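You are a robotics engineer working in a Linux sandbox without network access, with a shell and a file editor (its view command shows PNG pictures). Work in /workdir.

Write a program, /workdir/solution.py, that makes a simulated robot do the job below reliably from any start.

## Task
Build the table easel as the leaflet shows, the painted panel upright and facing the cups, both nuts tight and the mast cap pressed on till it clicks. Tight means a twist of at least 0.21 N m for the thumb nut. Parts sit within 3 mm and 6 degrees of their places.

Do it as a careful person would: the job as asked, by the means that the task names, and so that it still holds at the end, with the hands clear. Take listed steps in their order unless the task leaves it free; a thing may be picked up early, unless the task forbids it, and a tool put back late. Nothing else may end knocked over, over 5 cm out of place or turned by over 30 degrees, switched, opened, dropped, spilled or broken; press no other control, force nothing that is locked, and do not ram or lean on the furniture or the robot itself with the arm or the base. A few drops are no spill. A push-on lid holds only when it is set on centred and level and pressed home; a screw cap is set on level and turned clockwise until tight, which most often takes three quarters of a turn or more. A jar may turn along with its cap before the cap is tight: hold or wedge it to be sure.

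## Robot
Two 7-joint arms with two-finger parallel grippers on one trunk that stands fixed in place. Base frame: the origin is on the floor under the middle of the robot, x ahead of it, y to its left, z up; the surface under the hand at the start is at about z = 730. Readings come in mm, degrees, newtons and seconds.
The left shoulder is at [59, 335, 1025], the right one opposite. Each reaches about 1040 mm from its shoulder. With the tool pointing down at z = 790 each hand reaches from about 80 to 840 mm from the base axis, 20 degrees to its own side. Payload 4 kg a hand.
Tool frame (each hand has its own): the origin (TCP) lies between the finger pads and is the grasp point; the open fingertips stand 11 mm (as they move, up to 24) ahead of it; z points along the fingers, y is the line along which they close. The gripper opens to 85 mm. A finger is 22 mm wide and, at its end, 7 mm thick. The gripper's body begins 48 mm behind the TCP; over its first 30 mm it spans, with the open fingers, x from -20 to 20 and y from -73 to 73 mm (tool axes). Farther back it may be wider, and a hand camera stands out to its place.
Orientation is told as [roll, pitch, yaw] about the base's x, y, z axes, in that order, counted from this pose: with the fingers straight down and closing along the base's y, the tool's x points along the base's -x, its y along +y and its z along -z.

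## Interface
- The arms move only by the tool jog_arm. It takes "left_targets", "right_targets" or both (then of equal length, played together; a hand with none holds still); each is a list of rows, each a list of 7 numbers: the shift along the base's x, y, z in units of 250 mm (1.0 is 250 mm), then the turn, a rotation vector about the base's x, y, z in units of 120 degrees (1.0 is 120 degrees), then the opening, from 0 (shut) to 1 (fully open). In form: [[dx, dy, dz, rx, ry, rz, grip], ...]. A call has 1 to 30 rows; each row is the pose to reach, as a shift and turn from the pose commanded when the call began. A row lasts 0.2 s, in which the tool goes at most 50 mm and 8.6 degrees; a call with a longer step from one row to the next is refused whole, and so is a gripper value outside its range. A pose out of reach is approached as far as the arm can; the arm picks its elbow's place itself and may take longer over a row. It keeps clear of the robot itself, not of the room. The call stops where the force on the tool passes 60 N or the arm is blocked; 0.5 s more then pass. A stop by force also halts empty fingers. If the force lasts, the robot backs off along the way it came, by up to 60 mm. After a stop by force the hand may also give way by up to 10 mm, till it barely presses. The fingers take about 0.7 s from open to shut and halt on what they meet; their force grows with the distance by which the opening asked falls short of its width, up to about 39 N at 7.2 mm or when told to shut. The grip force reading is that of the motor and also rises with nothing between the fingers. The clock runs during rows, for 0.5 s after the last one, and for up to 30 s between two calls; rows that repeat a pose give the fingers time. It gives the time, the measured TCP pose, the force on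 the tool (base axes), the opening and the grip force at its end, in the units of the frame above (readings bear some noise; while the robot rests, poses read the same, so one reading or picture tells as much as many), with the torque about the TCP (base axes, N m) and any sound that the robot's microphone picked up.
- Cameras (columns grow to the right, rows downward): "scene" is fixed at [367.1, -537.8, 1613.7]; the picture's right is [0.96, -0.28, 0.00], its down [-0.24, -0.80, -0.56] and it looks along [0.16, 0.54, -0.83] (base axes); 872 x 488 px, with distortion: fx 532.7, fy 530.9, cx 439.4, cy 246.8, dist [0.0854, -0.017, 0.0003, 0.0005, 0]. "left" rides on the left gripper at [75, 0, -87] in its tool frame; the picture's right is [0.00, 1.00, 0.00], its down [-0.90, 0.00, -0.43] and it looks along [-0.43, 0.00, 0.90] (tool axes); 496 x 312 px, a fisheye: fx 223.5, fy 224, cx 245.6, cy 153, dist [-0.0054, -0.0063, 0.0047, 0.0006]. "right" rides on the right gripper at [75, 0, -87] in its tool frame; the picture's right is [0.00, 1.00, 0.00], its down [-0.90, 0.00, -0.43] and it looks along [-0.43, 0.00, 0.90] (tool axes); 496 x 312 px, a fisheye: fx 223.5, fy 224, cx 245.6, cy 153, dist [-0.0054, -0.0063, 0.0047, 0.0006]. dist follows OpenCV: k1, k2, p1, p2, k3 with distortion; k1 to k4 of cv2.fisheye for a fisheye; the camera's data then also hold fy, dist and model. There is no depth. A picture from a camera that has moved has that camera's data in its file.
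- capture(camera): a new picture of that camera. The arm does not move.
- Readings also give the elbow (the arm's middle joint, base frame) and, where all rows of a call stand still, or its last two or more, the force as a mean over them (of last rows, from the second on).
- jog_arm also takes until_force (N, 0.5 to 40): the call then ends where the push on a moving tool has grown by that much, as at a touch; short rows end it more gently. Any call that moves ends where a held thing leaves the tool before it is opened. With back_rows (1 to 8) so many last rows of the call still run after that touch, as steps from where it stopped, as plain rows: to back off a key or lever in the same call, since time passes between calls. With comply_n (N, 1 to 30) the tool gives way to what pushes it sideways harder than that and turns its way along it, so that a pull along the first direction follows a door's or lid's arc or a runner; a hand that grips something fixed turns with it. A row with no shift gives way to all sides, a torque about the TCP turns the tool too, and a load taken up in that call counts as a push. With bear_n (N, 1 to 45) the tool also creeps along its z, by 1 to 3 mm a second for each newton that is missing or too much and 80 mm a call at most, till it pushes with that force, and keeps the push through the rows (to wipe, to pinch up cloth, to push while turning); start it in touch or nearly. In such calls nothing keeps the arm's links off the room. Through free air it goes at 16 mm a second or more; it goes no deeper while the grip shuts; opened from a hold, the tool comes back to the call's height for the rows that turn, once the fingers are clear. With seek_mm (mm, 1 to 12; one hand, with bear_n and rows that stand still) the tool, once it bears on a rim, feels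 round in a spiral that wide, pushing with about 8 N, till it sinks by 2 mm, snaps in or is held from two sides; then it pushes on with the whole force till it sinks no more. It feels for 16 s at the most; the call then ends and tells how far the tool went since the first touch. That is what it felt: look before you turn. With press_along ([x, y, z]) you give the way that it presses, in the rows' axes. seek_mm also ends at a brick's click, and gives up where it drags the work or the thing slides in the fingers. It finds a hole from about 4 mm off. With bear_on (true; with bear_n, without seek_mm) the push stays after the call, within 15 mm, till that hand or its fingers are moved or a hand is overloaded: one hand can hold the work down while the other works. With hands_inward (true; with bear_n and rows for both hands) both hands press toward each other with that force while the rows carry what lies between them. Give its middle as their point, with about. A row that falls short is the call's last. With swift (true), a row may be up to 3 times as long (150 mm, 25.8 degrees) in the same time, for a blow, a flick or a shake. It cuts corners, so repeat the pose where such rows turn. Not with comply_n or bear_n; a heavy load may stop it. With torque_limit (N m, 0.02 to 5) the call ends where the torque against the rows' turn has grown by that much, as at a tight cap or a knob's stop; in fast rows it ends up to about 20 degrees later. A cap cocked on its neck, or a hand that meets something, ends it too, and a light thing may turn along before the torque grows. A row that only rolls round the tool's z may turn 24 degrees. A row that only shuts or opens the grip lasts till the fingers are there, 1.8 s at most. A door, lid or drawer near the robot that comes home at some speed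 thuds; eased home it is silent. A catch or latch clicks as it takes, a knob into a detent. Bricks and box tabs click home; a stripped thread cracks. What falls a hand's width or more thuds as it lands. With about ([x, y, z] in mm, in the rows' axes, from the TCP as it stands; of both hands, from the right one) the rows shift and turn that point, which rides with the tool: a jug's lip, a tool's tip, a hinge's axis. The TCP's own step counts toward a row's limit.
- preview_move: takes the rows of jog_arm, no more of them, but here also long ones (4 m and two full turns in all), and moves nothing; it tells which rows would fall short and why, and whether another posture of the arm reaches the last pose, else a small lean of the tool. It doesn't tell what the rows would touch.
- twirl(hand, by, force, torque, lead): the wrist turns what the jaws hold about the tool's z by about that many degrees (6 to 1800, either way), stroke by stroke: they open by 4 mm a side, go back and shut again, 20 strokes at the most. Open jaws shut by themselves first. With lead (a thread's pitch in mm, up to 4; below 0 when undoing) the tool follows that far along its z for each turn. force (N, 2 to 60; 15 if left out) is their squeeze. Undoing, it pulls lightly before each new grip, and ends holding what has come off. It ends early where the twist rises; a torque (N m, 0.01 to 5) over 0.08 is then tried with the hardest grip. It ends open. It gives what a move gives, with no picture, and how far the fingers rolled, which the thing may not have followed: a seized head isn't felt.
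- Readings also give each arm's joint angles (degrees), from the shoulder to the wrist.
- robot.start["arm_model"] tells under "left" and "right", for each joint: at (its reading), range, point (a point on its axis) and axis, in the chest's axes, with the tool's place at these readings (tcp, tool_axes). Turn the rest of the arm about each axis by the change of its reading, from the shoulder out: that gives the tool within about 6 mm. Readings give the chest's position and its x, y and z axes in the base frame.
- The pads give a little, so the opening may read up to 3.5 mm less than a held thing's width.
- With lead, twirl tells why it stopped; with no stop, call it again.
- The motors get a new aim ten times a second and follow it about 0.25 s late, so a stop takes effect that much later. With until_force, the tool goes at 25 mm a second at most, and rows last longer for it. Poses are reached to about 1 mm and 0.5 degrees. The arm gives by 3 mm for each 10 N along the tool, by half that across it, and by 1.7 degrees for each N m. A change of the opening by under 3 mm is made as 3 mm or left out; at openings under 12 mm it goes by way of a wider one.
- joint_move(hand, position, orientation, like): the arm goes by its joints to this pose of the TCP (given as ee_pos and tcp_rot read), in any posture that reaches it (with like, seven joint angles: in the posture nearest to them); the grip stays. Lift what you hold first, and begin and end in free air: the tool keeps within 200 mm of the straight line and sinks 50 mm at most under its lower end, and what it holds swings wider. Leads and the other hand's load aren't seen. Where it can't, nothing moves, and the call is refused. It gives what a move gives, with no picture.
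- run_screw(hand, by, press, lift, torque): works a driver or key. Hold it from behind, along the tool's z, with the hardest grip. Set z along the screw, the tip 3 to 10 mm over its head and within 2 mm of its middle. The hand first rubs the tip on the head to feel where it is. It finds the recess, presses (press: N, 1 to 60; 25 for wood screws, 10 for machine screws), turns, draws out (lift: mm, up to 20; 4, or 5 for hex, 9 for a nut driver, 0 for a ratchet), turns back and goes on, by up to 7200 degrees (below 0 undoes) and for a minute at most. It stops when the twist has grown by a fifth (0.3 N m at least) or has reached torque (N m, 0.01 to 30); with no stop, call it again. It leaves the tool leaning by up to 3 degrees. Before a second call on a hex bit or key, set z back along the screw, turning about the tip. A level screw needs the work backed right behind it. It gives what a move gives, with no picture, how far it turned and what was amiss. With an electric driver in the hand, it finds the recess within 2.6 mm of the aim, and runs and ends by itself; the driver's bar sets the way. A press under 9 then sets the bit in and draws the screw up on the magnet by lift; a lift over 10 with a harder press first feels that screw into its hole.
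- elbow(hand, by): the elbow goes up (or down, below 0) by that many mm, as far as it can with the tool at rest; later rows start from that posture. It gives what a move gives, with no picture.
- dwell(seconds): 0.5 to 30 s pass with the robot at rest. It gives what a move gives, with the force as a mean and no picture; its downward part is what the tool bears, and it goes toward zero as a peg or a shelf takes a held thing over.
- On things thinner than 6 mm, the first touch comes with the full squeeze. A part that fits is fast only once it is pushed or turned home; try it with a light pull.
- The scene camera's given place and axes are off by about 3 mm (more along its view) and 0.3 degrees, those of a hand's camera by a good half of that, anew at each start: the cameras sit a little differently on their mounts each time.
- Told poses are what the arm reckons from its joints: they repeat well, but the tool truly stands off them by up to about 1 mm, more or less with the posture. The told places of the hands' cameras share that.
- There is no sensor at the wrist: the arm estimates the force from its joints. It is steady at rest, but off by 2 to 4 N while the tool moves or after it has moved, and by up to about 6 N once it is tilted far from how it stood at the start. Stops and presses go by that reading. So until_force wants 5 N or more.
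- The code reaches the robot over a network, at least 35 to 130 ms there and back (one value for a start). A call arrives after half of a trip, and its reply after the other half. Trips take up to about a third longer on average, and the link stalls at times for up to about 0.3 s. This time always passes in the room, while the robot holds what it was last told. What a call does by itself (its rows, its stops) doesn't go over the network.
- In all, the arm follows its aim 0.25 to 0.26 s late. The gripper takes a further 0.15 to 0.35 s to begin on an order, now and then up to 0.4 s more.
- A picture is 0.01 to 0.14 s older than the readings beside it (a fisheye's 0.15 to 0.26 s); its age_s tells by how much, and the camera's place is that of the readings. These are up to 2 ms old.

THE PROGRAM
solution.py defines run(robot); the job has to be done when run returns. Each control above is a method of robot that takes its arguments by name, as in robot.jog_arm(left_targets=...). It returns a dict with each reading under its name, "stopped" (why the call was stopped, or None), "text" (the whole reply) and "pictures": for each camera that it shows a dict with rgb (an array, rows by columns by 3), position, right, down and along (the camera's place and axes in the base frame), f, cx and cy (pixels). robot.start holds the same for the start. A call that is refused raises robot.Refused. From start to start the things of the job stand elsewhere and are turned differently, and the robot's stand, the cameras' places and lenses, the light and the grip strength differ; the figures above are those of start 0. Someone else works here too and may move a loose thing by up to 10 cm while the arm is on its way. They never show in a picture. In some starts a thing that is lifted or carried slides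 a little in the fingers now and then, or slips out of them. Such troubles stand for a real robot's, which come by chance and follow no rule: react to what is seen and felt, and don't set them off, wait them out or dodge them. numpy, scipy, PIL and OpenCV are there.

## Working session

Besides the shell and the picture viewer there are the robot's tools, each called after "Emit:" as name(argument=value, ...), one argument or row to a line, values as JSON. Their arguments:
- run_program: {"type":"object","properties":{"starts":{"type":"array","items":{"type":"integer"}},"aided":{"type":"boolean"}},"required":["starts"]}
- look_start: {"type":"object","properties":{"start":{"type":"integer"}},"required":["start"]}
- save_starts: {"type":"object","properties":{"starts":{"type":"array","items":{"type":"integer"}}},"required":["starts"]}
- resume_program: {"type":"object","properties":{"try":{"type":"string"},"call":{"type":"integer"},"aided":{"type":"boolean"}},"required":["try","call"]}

Start 0 reads:
t: 0.0
left_ee_pos: [485.8, 244.1, 1021.1]
left_tcp_rot: [0.0, 0.1, 0.1]
left_ft_force: [0.0, 0.0, 0.0]
left_moment: [0.0, 0.0, 0.0]
left_opening: 85.2
left_grasp_force: 0.1
left_joint angles: [-7.2, 20.9, -26.1, 87.8, 9.4, 73.6, 159.8]
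left_elbow: [205.0, 354.0, 1419.0]
right_ee_pos: [419.1, -189.4, 1079.4]
right_tcp_rot: [0.0, -0.1, -0.1]
right_ft_force: [0.0, 0.0, 0.0]
right_moment: [0.0, 0.0, 0.0]
right_opening: 85.2
right_grasp_force: 0.1
right_joint angles: [-14.2, 15.1, -46.3, 87.7, 11.0, 81.8, 147.3]
right_elbow: [160.0, -363.1, 1432.0]
chest position: [0.1, 0.1, 1024.8]
chest axes: [[1.0, 0.0, 0.0], [0.0, 1.0, 0.0], [0.0, 0.0, 1.0]]
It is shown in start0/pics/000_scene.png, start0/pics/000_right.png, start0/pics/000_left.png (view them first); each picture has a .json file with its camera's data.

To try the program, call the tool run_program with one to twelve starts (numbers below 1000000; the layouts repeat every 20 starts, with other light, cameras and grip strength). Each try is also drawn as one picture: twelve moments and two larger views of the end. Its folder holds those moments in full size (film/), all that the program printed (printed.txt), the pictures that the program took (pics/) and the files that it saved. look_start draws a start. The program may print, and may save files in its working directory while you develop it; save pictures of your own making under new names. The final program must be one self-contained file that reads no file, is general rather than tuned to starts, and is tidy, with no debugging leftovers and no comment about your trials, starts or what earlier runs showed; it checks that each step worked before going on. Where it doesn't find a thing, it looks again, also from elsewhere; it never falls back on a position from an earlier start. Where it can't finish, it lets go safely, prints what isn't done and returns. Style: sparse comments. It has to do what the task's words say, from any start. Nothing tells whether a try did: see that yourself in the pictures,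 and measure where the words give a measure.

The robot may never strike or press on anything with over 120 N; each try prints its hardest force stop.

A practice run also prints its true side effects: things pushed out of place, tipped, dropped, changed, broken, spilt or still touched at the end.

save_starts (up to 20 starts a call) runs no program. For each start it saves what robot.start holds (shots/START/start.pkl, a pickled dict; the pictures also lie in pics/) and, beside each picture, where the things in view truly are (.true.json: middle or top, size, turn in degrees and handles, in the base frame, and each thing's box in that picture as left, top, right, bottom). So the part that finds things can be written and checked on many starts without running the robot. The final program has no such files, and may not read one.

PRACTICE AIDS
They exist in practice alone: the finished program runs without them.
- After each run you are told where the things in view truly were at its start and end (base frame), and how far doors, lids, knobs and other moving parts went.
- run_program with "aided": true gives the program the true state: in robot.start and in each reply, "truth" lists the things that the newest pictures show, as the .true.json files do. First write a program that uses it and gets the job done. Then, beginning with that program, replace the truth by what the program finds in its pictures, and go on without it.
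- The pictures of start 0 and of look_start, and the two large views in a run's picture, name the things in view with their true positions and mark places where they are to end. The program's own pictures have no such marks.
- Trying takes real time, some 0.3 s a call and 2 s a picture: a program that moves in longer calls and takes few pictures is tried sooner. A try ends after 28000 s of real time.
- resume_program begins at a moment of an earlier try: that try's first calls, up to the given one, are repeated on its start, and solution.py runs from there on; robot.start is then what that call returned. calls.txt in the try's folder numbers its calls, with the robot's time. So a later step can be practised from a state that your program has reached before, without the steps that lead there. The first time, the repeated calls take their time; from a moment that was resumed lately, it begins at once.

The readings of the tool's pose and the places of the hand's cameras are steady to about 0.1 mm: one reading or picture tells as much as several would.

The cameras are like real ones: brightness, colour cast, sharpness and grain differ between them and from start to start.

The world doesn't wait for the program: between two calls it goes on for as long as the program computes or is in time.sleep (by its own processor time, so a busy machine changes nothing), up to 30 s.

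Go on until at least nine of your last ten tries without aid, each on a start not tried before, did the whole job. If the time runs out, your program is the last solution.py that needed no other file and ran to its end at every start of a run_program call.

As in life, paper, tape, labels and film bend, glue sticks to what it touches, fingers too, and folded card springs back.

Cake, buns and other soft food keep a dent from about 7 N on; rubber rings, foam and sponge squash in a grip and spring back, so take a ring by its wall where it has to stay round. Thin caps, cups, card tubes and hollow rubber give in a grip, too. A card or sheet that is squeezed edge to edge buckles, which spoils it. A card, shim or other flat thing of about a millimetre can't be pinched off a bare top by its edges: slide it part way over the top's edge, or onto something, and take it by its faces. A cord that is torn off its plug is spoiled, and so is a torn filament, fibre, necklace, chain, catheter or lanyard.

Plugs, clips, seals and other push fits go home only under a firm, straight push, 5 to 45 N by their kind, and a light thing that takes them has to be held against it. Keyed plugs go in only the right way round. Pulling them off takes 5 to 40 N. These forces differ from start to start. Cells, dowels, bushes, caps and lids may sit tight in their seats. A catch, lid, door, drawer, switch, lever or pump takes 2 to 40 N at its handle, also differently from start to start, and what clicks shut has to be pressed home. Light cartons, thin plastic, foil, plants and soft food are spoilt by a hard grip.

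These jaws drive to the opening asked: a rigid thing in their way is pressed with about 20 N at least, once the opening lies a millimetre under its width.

```bash
cd /workdir; ls -laR . | head -60; cat start0/pics/*.json; nproc; free -g; python3 -c "import cv2, scipy, numpy, sys; print(cv2.__version__, scipy.__version__, numpy.__version__, sys.version)"; pip list 2>/dev/null
```

```text
.:
total 16
drwxr-xr-x  4 agent agent 4096 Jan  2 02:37 .
drwxr-xr-x 22 root  root  4096 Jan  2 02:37 ..
drwxr-xr-x  2 agent agent 4096 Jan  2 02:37 pics
drwxr-xr-x  3 agent agent 4096 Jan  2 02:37 start0

./pics:
total 8
drwxr-xr-x 2 agent agent 4096 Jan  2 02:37 .
drwxr-xr-x 4 agent agent 4096 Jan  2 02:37 ..

./start0:
total 12
drwxr-xr-x 3 agent agent 4096 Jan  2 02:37 .
drwxr-xr-x 4 agent agent 4096 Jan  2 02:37 ..
drwxr-xr-x 2 agent agent 4096 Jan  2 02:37 pics

./start0/pics:
total 1076
drwxr-xr-x 2 agent agent   4096 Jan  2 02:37 .
drwxr-xr-x 3 agent agent   4096 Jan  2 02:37 ..
-rw-r--r-- 1 agent agent    270 Jan  1  1970 000_left.json
-rw-r--r-- 1 agent agent 262830 Jan  1  1970 000_left.png
-rw-r--r-- 1 agent agent    272 Jan  1  1970 000_right.json
-rw-r--r-- 1 agent agent 236890 Jan  1  1970 000_right.png
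-rw-r--r-- 1 agent agent    271 Jan  1  1970 000_scene.json
-rw-r--r-- 1 agent agent 573753 Jan  1  1970 000_scene.png
{"position": [411.0, 243.4, 1109.4], "right": [-0.0004, 1.0, -0.0003], "down": [0.9042, 0.0005, 0.427], "along": [0.427, -0.0001, -0.9042], "f": 223.5, "cx": 245.6, "cy": 153.0, "fy": 224.0, "dist": [-0.0054, -0.0063, 0.0047, 0.0006], "model": "fisheye", "age_s": 0.236}{"position": [344.7, -189.1, 1166.7], "right": [0.0022, 1.0, 0.0001], "down": [0.9028, -0.0021, 0.4301], "along": [0.4301, -0.0009, -0.9028], "f": 223.5, "cx": 245.6, "cy": 153.0, "fy": 224.0, "dist": [-0.0054, -0.0063, 0.0047, 0.0006], "model": "fisheye", "age_s": 0.171}{"position": [367.1, -537.8, 1613.7], "right": [0.959, -0.2833, 0.0], "down": [-0.2351, -0.7959, -0.5579], "along": [0.158, 0.535, -0.8299], "f": 532.7, "cx": 439.4, "cy": 246.8, "fy": 530.9, "dist": [0.0854, -0.017, 0.0003, 0.0005, 0], "model": "radial", "age_s": 0.021}2
               total        used        free      shared  buff/cache   available
Mem:               3           0           3           0           0           3
Swap:              0           0           0
4.12.0 1.16.1 2.3.5 3.13.15 (main, Aug  5 2026, 12:25:43) [GCC 15.3.0]
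```

View /workdir/start0/pics/000_scene.png

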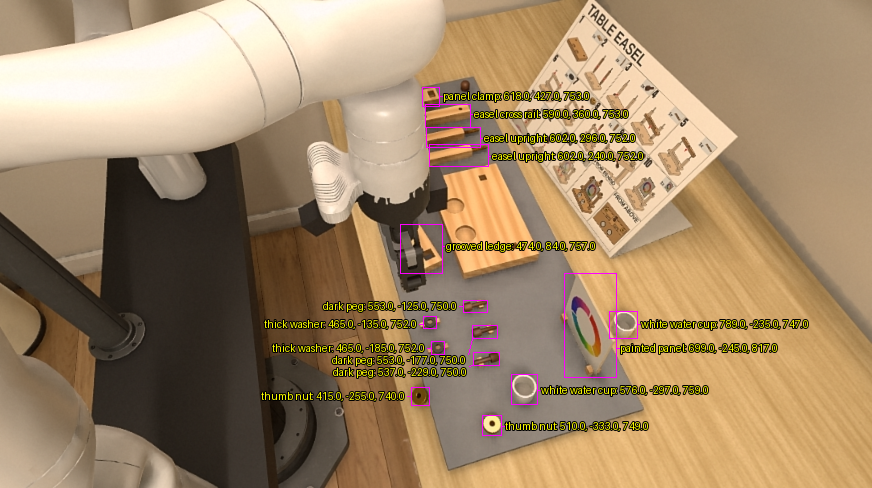

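View /workdir/start0/pics/000_right.png

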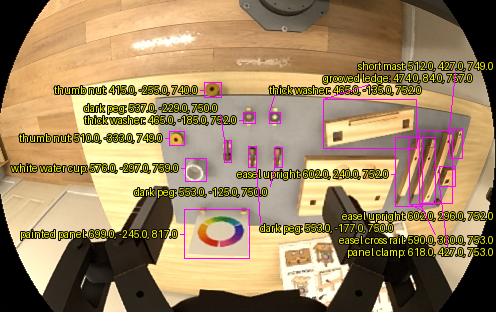

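View /workdir/start0/pics/000_left.png

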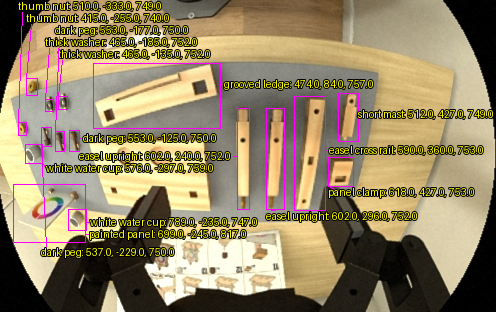

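Emit:
save_starts(
  starts=[0,1,2,3,4,5,6,7,8,9,10,11,12,13,14,15,16,17,18,19],
)

```text
shots/0: start.pkl, pics/000_scene.true.json, pics/000_right.true.json, pics/000_left.true.json
shots/1: start.pkl, pics/000_scene.true.json, pics/000_right.true.json, pics/000_left.true.json
shots/2: start.pkl, pics/000_scene.true.json, pics/000_right.true.json, pics/000_left.true.json
shots/3: start.pkl, pics/000_scene.true.json, pics/000_right.true.json, pics/000_left.true.json
shots/4: start.pkl, pics/000_scene.true.json, pics/000_right.true.json, pics/000_left.true.json
shots/5: start.pkl, pics/000_scene.true.json, pics/000_right.true.json, pics/000_left.true.json
shots/6: start.pkl, pics/000_scene.true.json, pics/000_right.true.json, pics/000_left.true.json
shots/7: start.pkl, pics/000_scene.true.json, pics/000_right.true.json, pics/000_left.true.json
shots/8: start.pkl, pics/000_scene.true.json, pics/000_right.true.json, pics/000_left.true.json
shots/9: start.pkl, pics/000_scene.true.json, pics/000_right.true.json, pics/000_left.true.json
shots/10: start.pkl, pics/000_scene.true.json, pics/000_right.true.json, pics/000_left.true.json
shots/11: start.pkl, pics/000_scene.true.json, pics/000_right.true.json, pics/000_left.true.json
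shots/12: start.pkl, pics/000_scene.true.json, pics/000_right.true.json, pics/000_left.true.json
shots/13: start.pkl, pics/000_scene.true.json, pics/000_right.true.json, pics/000_left.true.json
shots/14: start.pkl, pics/000_scene.true.json, pics/000_right.true.json, pics/000_left.true.json
shots/15: start.pkl, pics/000_scene.true.json, pics/000_right.true.json, pics/000_left.true.json
shots/16: start.pkl, pics/000_scene.true.json, pics/000_right.true.json, pics/000_left.true.json
shots/17: start.pkl, pics/000_scene.true.json, pics/000_right.true.json, pics/000_left.true.json
shots/18: start.pkl, pics/000_scene.true.json, pics/000_right.true.json, pics/000_left.true.json
shots/19: start.pkl, pics/000_scene.true.json, pics/000_right.true.json, pics/000_left.true.json
```

```bash
cd /workdir; ls -R shots/0; for f in shots/0/pics/*.true.json; do echo $f; cat $f; echo; done; python3 -c "
import pickle
d=pickle.load(open('shots/0/start.pkl','rb'))
for k,v in d.items():
    if k=='pictures':
        for c,p in v.items(): print(c,{a:(b if a!='rgb' else b.shape) for a,b in p.items()})
    else: print(k,v)
"
```

```text
shots/0:
pics
start.pkl

shots/0/pics:
000_left.json
000_left.png
000_left.true.json
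000_right.json
000_right.png
000_right.true.json
000_scene.json
000_scene.png
000_scene.true.json
shots/0/pics/000_left.true.json
{"time_s": 0.0, "things": [{"name": "easel upright", "centre": [602.0, 240.0, 752.0], "size": [20.0, 20.0, 204.0], "yaw": -90.0, "tilt": 90, "foot_top_z": [742.0, 762.0], "box": [237, 108, 249, 209]}, {"name": "thick washer", "centre": [465.0, -135.0, 752.0], "size": [22.0, 22.0, 4.0], "yaw": -90.0, "tilt": 0, "foot_top_z": [750.0, 754.0], "box": [58, 96, 67, 109]}, {"name": "white water cup", "centre": [576.0, -297.0, 759.0], "size": [38.0, 38.0, 34.0], "yaw": 78.0, "tilt": 0, "foot_top_z": [742.0, 776.0], "box": [25, 144, 42, 163]}, {"name": "easel upright", "centre": [602.0, 296.0, 752.0], "size": [20.0, 20.0, 204.0], "yaw": -90.0, "tilt": 90, "foot_top_z": [742.0, 762.0], "box": [266, 108, 284, 209]}, {"name": "thick washer", "centre": [465.0, -185.0, 752.0], "size": [22.0, 22.0, 4.0], "yaw": -90.0, "tilt": 0, "foot_top_z": [750.0, 754.0], "box": [45, 99, 53, 111]}, {"name": "white water cup", "centre": [789.0, -235.0, 747.0], "size": [38.0, 38.0, 34.0], "yaw": -93.0, "tilt": 0, "foot_top_z": [730.0, 764.0], "box": [68, 209, 86, 230]}, {"name": "dark peg", "centre": [553.0, -125.0, 750.0], "size": [16.0, 16.0, 44.0], "yaw": -90.0, "tilt": 90, "foot_top_z": [742.0, 758.0], "box": [69, 130, 79, 151]}, {"name": "dark peg", "centre": [553.0, -177.0, 750.0], "size": [16.0, 16.0, 44.0], "yaw": -90.0, "tilt": 90, "foot_top_z": [742.0, 758.0], "box": [55, 131, 64, 151]}, {"name": "dark peg", "centre": [537.0, -229.0, 750.0], "size": [16.0, 16.0, 44.0], "yaw": -90.0, "tilt": 90, "foot_top_z": [742.0, 758.0], "box": [41, 127, 51, 146]}, {"name": "grooved ledge", "centre": [474.0, 84.0, 757.0], "size": [228.0, 50.0, 30.0], "yaw": -78.0, "tilt": 0, "foot_top_z":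 [742.0, 772.0], "box": [93, 63, 220, 128]}, {"name": "easel cross rail", "centre": [590.0, 360.0, 753.0], "size": [220.0, 26.0, 22.0], "yaw": 0.0, "tilt": 0, "foot_top_z": [742.0, 764.0], "box": [294, 96, 325, 210]}, {"name": "short mast", "centre": [512.0, 427.0, 749.0], "size": [22.0, 14.0, 86.0], "yaw": -90.0, "tilt": 90, "foot_top_z": [742.0, 756.0], "box": [338, 93, 358, 141]}, {"name": "painted panel", "centre": [699.0, -245.0, 817.0], "size": [120.0, 4.0, 150.0], "yaw": -90.0, "tilt": 3, "foot_top_z": [742.0, 892.0], "box": [13, 184, 85, 242]}, {"name": "panel clamp", "centre": [618.0, 427.0, 753.0], "size": [40.0, 52.0, 23.0], "yaw": -90.0, "tilt": 0, "foot_top_z": [742.0, 765.0], "box": [328, 157, 353, 186]}, {"name": "thumb nut", "centre": [415.0, -255.0, 740.0], "size": [28.0, 28.0, 14.0], "yaw": -131.0, "tilt": 29, "foot_top_z": [724.0, 756.0], "box": [26, 78, 37, 95]}, {"name": "thumb nut", "centre": [510.0, -333.0, 749.0], "size": [28.0, 28.0, 14.0], "yaw": 132.0, "tilt": 0, "foot_top_z": [742.0, 756.0], "box": [18, 122, 26, 135]}]}
shots/0/pics/000_right.true.json
{"time_s": 0.0, "things": [{"name": "easel upright", "centre": [602.0, 240.0, 752.0], "size": [20.0, 20.0, 204.0], "yaw": -90.0, "tilt": 90, "foot_top_z": [742.0, 762.0], "box": [395, 137, 422, 206]}, {"name": "thick washer", "centre": [465.0, -135.0, 752.0], "size": [22.0, 22.0, 4.0], "yaw": -90.0, "tilt": 0, "foot_top_z": [750.0, 754.0], "box": [269, 112, 280, 123]}, {"name": "white water cup", "centre": [576.0, -297.0, 759.0], "size": [38.0, 38.0, 34.0], "yaw": 78.0, "tilt": 0, "foot_top_z": [742.0, 776.0], "box": [185, 158, 206, 181]}, {"name": "easel upright", "centre": [602.0, 296.0, 752.0], "size": [20.0, 20.0, 204.0], "yaw": -90.0, "tilt": 90, "foot_top_z": [742.0, 762.0], "box": [409, 137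, 435, 204]}, {"name": "thick washer", "centre": [465.0, -185.0, 752.0], "size": [22.0, 22.0, 4.0], "yaw": -90.0, "tilt": 0, "foot_top_z": [750.0, 754.0], "box": [243, 112, 255, 123]}, {"name": "white water cup", "centre": [789.0, -235.0, 747.0], "size": [38.0, 38.0, 34.0], "yaw": -93.0, "tilt": 0, "foot_top_z": [730.0, 764.0]}, {"name": "dark peg", "centre": [553.0, -125.0, 750.0], "size": [16.0, 16.0, 44.0], "yaw": -90.0, "tilt": 90, "foot_top_z": [742.0, 758.0], "box": [274, 147, 282, 167]}, {"name": "dark peg", "centre": [553.0, -177.0, 750.0], "size": [16.0, 16.0, 44.0], "yaw": -90.0, "tilt": 90, "foot_top_z": [742.0, 758.0], "box": [248, 146, 256, 167]}, {"name": "dark peg", "centre": [537.0, -229.0, 750.0], "size": [16.0, 16.0, 44.0], "yaw": -90.0, "tilt": 90, "foot_top_z": [742.0, 758.0], "box": [224, 140, 231, 162]}, {"name": "grooved ledge", "centre": [474.0, 84.0, 757.0], "size": [228.0, 50.0, 30.0], "yaw": -78.0, "tilt": 0, "foot_top_z": [742.0, 772.0], "box": [323, 99, 416, 148]}, {"name": "easel cross rail", "centre": [590.0, 360.0, 753.0], "size": [220.0, 26.0, 22.0], "yaw": 0.0, "tilt": 0, "foot_top_z": [742.0, 764.0], "box": [419, 130, 452, 203]}, {"name": "short mast", "centre": [512.0, 427.0, 749.0], "size": [22.0, 14.0, 86.0], "yaw": -90.0, "tilt": 90, "foot_top_z": [742.0, 756.0], "box": [449, 128, 462, 158]}, {"name": "painted panel", "centre": [699.0, -245.0, 817.0], "size": [120.0, 4.0, 150.0], "yaw": -90.0, "tilt": 3, "foot_top_z": [742.0, 892.0], "box": [184, 209, 249, 258]}, {"name": "panel clamp", "centre": [618.0, 427.0, 753.0], "size": [40.0, 52.0, 23.0], "yaw": -90.0, "tilt": 0, "foot_top_z": [742.0, 765.0], "box": [439, 166, 455, 186]}, {"name": "thumb nut", "centre": [415.0, -255.0, 740.0], "size": [28.0, 28.0, 14.0], "yaw": -131.0, "tilt":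 29, "foot_top_z": [724.0, 756.0], "box": [204, 82, 221, 97]}, {"name": "thumb nut", "centre": [510.0, -333.0, 749.0], "size": [28.0, 28.0, 14.0], "yaw": 132.0, "tilt": 0, "foot_top_z": [742.0, 756.0], "box": [169, 131, 184, 145]}]}
shots/0/pics/000_scene.true.json
{"time_s": 0.0, "things": [{"name": "easel upright", "centre": [602.0, 240.0, 752.0], "size": [20.0, 20.0, 204.0], "yaw": -90.0, "tilt": 90, "foot_top_z": [742.0, 762.0], "box": [429, 144, 488, 166]}, {"name": "thick washer", "centre": [465.0, -135.0, 752.0], "size": [22.0, 22.0, 4.0], "yaw": -90.0, "tilt": 0, "foot_top_z": [750.0, 754.0], "box": [423, 316, 436, 328]}, {"name": "white water cup", "centre": [576.0, -297.0, 759.0], "size": [38.0, 38.0, 34.0], "yaw": 78.0, "tilt": 0, "foot_top_z": [742.0, 776.0], "box": [511, 374, 537, 404]}, {"name": "easel upright", "centre": [602.0, 296.0, 752.0], "size": [20.0, 20.0, 204.0], "yaw": -90.0, "tilt": 90, "foot_top_z": [742.0, 762.0], "box": [426, 127, 480, 147]}, {"name": "thick washer", "centre": [465.0, -185.0, 752.0], "size": [22.0, 22.0, 4.0], "yaw": -90.0, "tilt": 0, "foot_top_z": [750.0, 754.0], "box": [431, 341, 444, 354]}, {"name": "white water cup", "centre": [789.0, -235.0, 747.0], "size": [38.0, 38.0, 34.0], "yaw": -93.0, "tilt": 0, "foot_top_z": [730.0, 764.0], "box": [609, 311, 637, 338]}, {"name": "dark peg", "centre": [553.0, -125.0, 750.0], "size": [16.0, 16.0, 44.0], "yaw": -90.0, "tilt": 90, "foot_top_z": [742.0, 758.0], "box": [463, 300, 487, 312]}, {"name": "dark peg", "centre": [553.0, -177.0, 750.0], "size": [16.0, 16.0, 44.0], "yaw": -90.0, "tilt": 90, "foot_top_z": [742.0, 758.0], "box": [472, 325, 497, 338]}, {"name": "dark peg", "centre": [537.0, -229.0, 750.0], "size": [16.0, 16.0, 44.0], "yaw": -90.0, "tilt": 90, "foot_top_z": [742.0,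 758.0], "box": [473, 352, 499, 365]}, {"name": "grooved ledge", "centre": [474.0, 84.0, 757.0], "size": [228.0, 50.0, 30.0], "yaw": -78.0, "tilt": 0, "foot_top_z": [742.0, 772.0], "box": [400, 224, 442, 273]}, {"name": "easel cross rail", "centre": [590.0, 360.0, 753.0], "size": [220.0, 26.0, 22.0], "yaw": 0.0, "tilt": 0, "foot_top_z": [742.0, 764.0], "box": [425, 104, 470, 127]}, {"name": "short mast", "centre": [512.0, 427.0, 749.0], "size": [22.0, 14.0, 86.0], "yaw": -90.0, "tilt": 90, "foot_top_z": [742.0, 756.0]}, {"name": "painted panel", "centre": [699.0, -245.0, 817.0], "size": [120.0, 4.0, 150.0], "yaw": -90.0, "tilt": 3, "foot_top_z": [742.0, 892.0], "box": [564, 273, 616, 377]}, {"name": "panel clamp", "centre": [618.0, 427.0, 753.0], "size": [40.0, 52.0, 23.0], "yaw": -90.0, "tilt": 0, "foot_top_z": [742.0, 765.0], "box": [422, 87, 439, 106]}, {"name": "thumb nut", "centre": [415.0, -255.0, 740.0], "size": [28.0, 28.0, 14.0], "yaw": -131.0, "tilt": 29, "foot_top_z": [724.0, 756.0], "box": [411, 387, 429, 405]}, {"name": "thumb nut", "centre": [510.0, -333.0, 749.0], "size": [28.0, 28.0, 14.0], "yaw": 132.0, "tilt": 0, "foot_top_z": [742.0, 756.0], "box": [482, 415, 501, 435]}]}
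stopped None
text t: 0.0
left_ee_pos: [485.8, 244.1, 1021.1]
left_tcp_rot: [0.0, 0.1, 0.1]
left_ft_force: [0.0, 0.0, 0.0]
left_moment: [0.0, 0.0, 0.0]
left_opening: 85.2
left_grasp_force: 0.1
left_joint angles: [-7.2, 20.9, -26.1, 87.8, 9.4, 73.6, 159.8]
left_elbow: [205.0, 354.0, 1419.0]
right_ee_pos: [419.1, -189.4, 1079.4]
right_tcp_rot: [0.0, -0.1, -0.1]
right_ft_force: [0.0, 0.0, 0.0]
right_moment: [0.0, 0.0, 0.0]
right_opening: 85.2
right_grasp_force: 0.1
right_joint angles: [-14.2, 15.1, -46.3, 87.7, 11.0, 81.8, 147.3]
right_elbow: [160.0, -363.1, 1432.0]
chest position: [0.1, 0.1, 1024.8]
chest axes: [[1.0, 0.0, 0.0], [0.0, 1.0, 0.0], [0.0, 0.0, 1.0]]
t 0.0
left_ee_pos [485.8, 244.1, 1021.1]
left_tcp_rot [0.0, 0.1, 0.1]
left_ft_force [0.0, 0.0, 0.0]
left_moment [0.0, 0.0, 0.0]
left_opening 85.2
left_grasp_force 0.1
left_joint angles [-7.2, 20.9, -26.1, 87.8, 9.4, 73.6, 159.8]
left_elbow [205.0, 354.0, 1419.0]
right_ee_pos [419.1, -189.4, 1079.4]
right_tcp_rot [0.0, -0.1, -0.1]
right_ft_force [0.0, 0.0, 0.0]
right_moment [0.0, 0.0, 0.0]
right_opening 85.2
right_grasp_force 0.1
right_joint angles [-14.2, 15.1, -46.3, 87.7, 11.0, 81.8, 147.3]
right_elbow [160.0, -363.1, 1432.0]
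chest position [0.1, 0.1, 1024.8]
chest axes [[1.0, 0.0, 0.0], [0.0, 1.0, 0.0], [0.0, 0.0, 1.0]]
scene {'position': array([ 367.1, -537.8, 1613.7]), 'right': array([ 0.959 , -0.2833,  0.    ]), 'down': array([-0.2351, -0.7959, -0.5579]), 'along': array([ 0.158 ,  0.535 , -0.8299]), 'f': 532.7, 'cx': 439.4, 'cy': 246.8, 'fy': 530.9, 'dist': array([ 0.0854, -0.017 ,  0.0003,  0.0005,  0.    ]), 'model': 'radial', 'age_s': 0.021, 'rgb': (488, 872, 3)}
right {'position': array([ 344.7, -189.1, 1166.7]), 'right': array([2.2e-03, 1.0e+00, 1.0e-04]), 'down': array([ 0.9028, -0.0021,  0.4301]), 'along': array([ 4.301e-01, -9.000e-04, -9.028e-01]), 'f': 223.5, 'cx': 245.6, 'cy': 153.0, 'fy': 224.0, 'dist': array([-0.0054, -0.0063,  0.0047,  0.0006]), 'model': 'fisheye', 'age_s': 0.171, 'rgb': (312, 496, 3)}
left {'position': array([ 411. ,  243.4, 1109.4]), 'right': array([-4.e-04,  1.e+00, -3.e-04]), 'down': array([9.042e-01, 5.000e-04, 4.270e-01]), 'along': array([ 4.270e-01, -1.000e-04, -9.042e-01]), 'f': 223.5, 'cx': 245.6, 'cy': 153.0, 'fy': 224.0, 'dist': array([-0.0054, -0.0063,  0.0047,  0.0006]), 'model': 'fisheye', 'age_s': 0.236, 'rgb': (312, 496, 3)}
arm_model {'left': {'at': [-7.15, 20.88, -26.11, 87.82, 9.36, 73.6, 159.77], 'range': [[-175.0, 175.0], [-126.0, 126.0], [-175.0, 175.0], [2.0, 145.0], [-175.0, 175.0], [-117.0, 117.0], [-175.0, 175.0]], 'point': [[60.0, 330.0, -128.4], [59.3, 335.3, 0.0], [132.9, 351.0, 196.6], [205.4, 354.3, 394.1], [391.1, 279.5, 335.9], [486.4, 244.3, 305.8], [486.0, 244.1, 138.3]], 'axis': [[0.0, 0.0, -1.0], [-0.1245, 0.9922, 0.0], [0.3536, 0.0444, 0.9343], [0.2962, 0.9422, -0.1568], [0.9001, -0.3303, -0.2843], [0.3443, 0.9389, -0.0009], [-0.0022, -0.0002, -1.0]], 'slides': [False, False, False, False, False, False, False], 'tcp': [485.7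, 244.1, -3.7], 'tool_axes': [[-1.0, -0.0017, 0.0022], [-0.0017, 1.0, -0.0002], [-0.0022, -0.0002, -1.0]]}, 'right': {'at': [-14.19, 15.11, -46.29, 87.72, 11.01, 81.81, 147.28], 'range': [[-175.0, 175.0], [-126.0, 126.0], [-175.0, 175.0], [2.0, 145.0], [-175.0, 175.0], [-117.0, 117.0], [-175.0, 175.0]], 'point': [[60.0, -330.0, -128.4], [58.7, -335.2, 0.0], [110.3, -354.8, 203.1], [160.2, -362.9, 407.4], [330.7, -246.2, 379.1], [418.9, -189.5, 364.1], [419.0, -189.4, 196.6]], 'axis': [[0.0, 0.0, 1.0], [0.2452, 0.9695, 0.0], [-0.2528, 0.0639, -0.9654], [-0.5071, 0.841, 0.1885], [-0.8334, -0.5342, 0.1417], [-0.5397, 0.8418, -0.0007], [-0.001, 0.0001, 1.0]], 'slides': [False, False, False, False, False, False, False], 'tcp': [419.1, -189.4, 54.6], 'tool_axes': [[-1.0, 0.0009, -0.001], [0.0009, 1.0, -0.0001], [0.001, -0.0001, -1.0]]}}
```

```bash
cd /workdir; mkdir -p tmp; python3 -c "
import cv2,numpy as np
ims=[cv2.imread(f'shots/{i}/pics/000_scene.png') for i in range(20)]
for k in range(0,20,4):
    a=np.vstack([np.hstack(ims[k:k+2]),np.hstack(ims[k+2:k+4])])
    cv2.imwrite(f'tmp/sc{k}.png',a)
"
```

```text
(no output)
```

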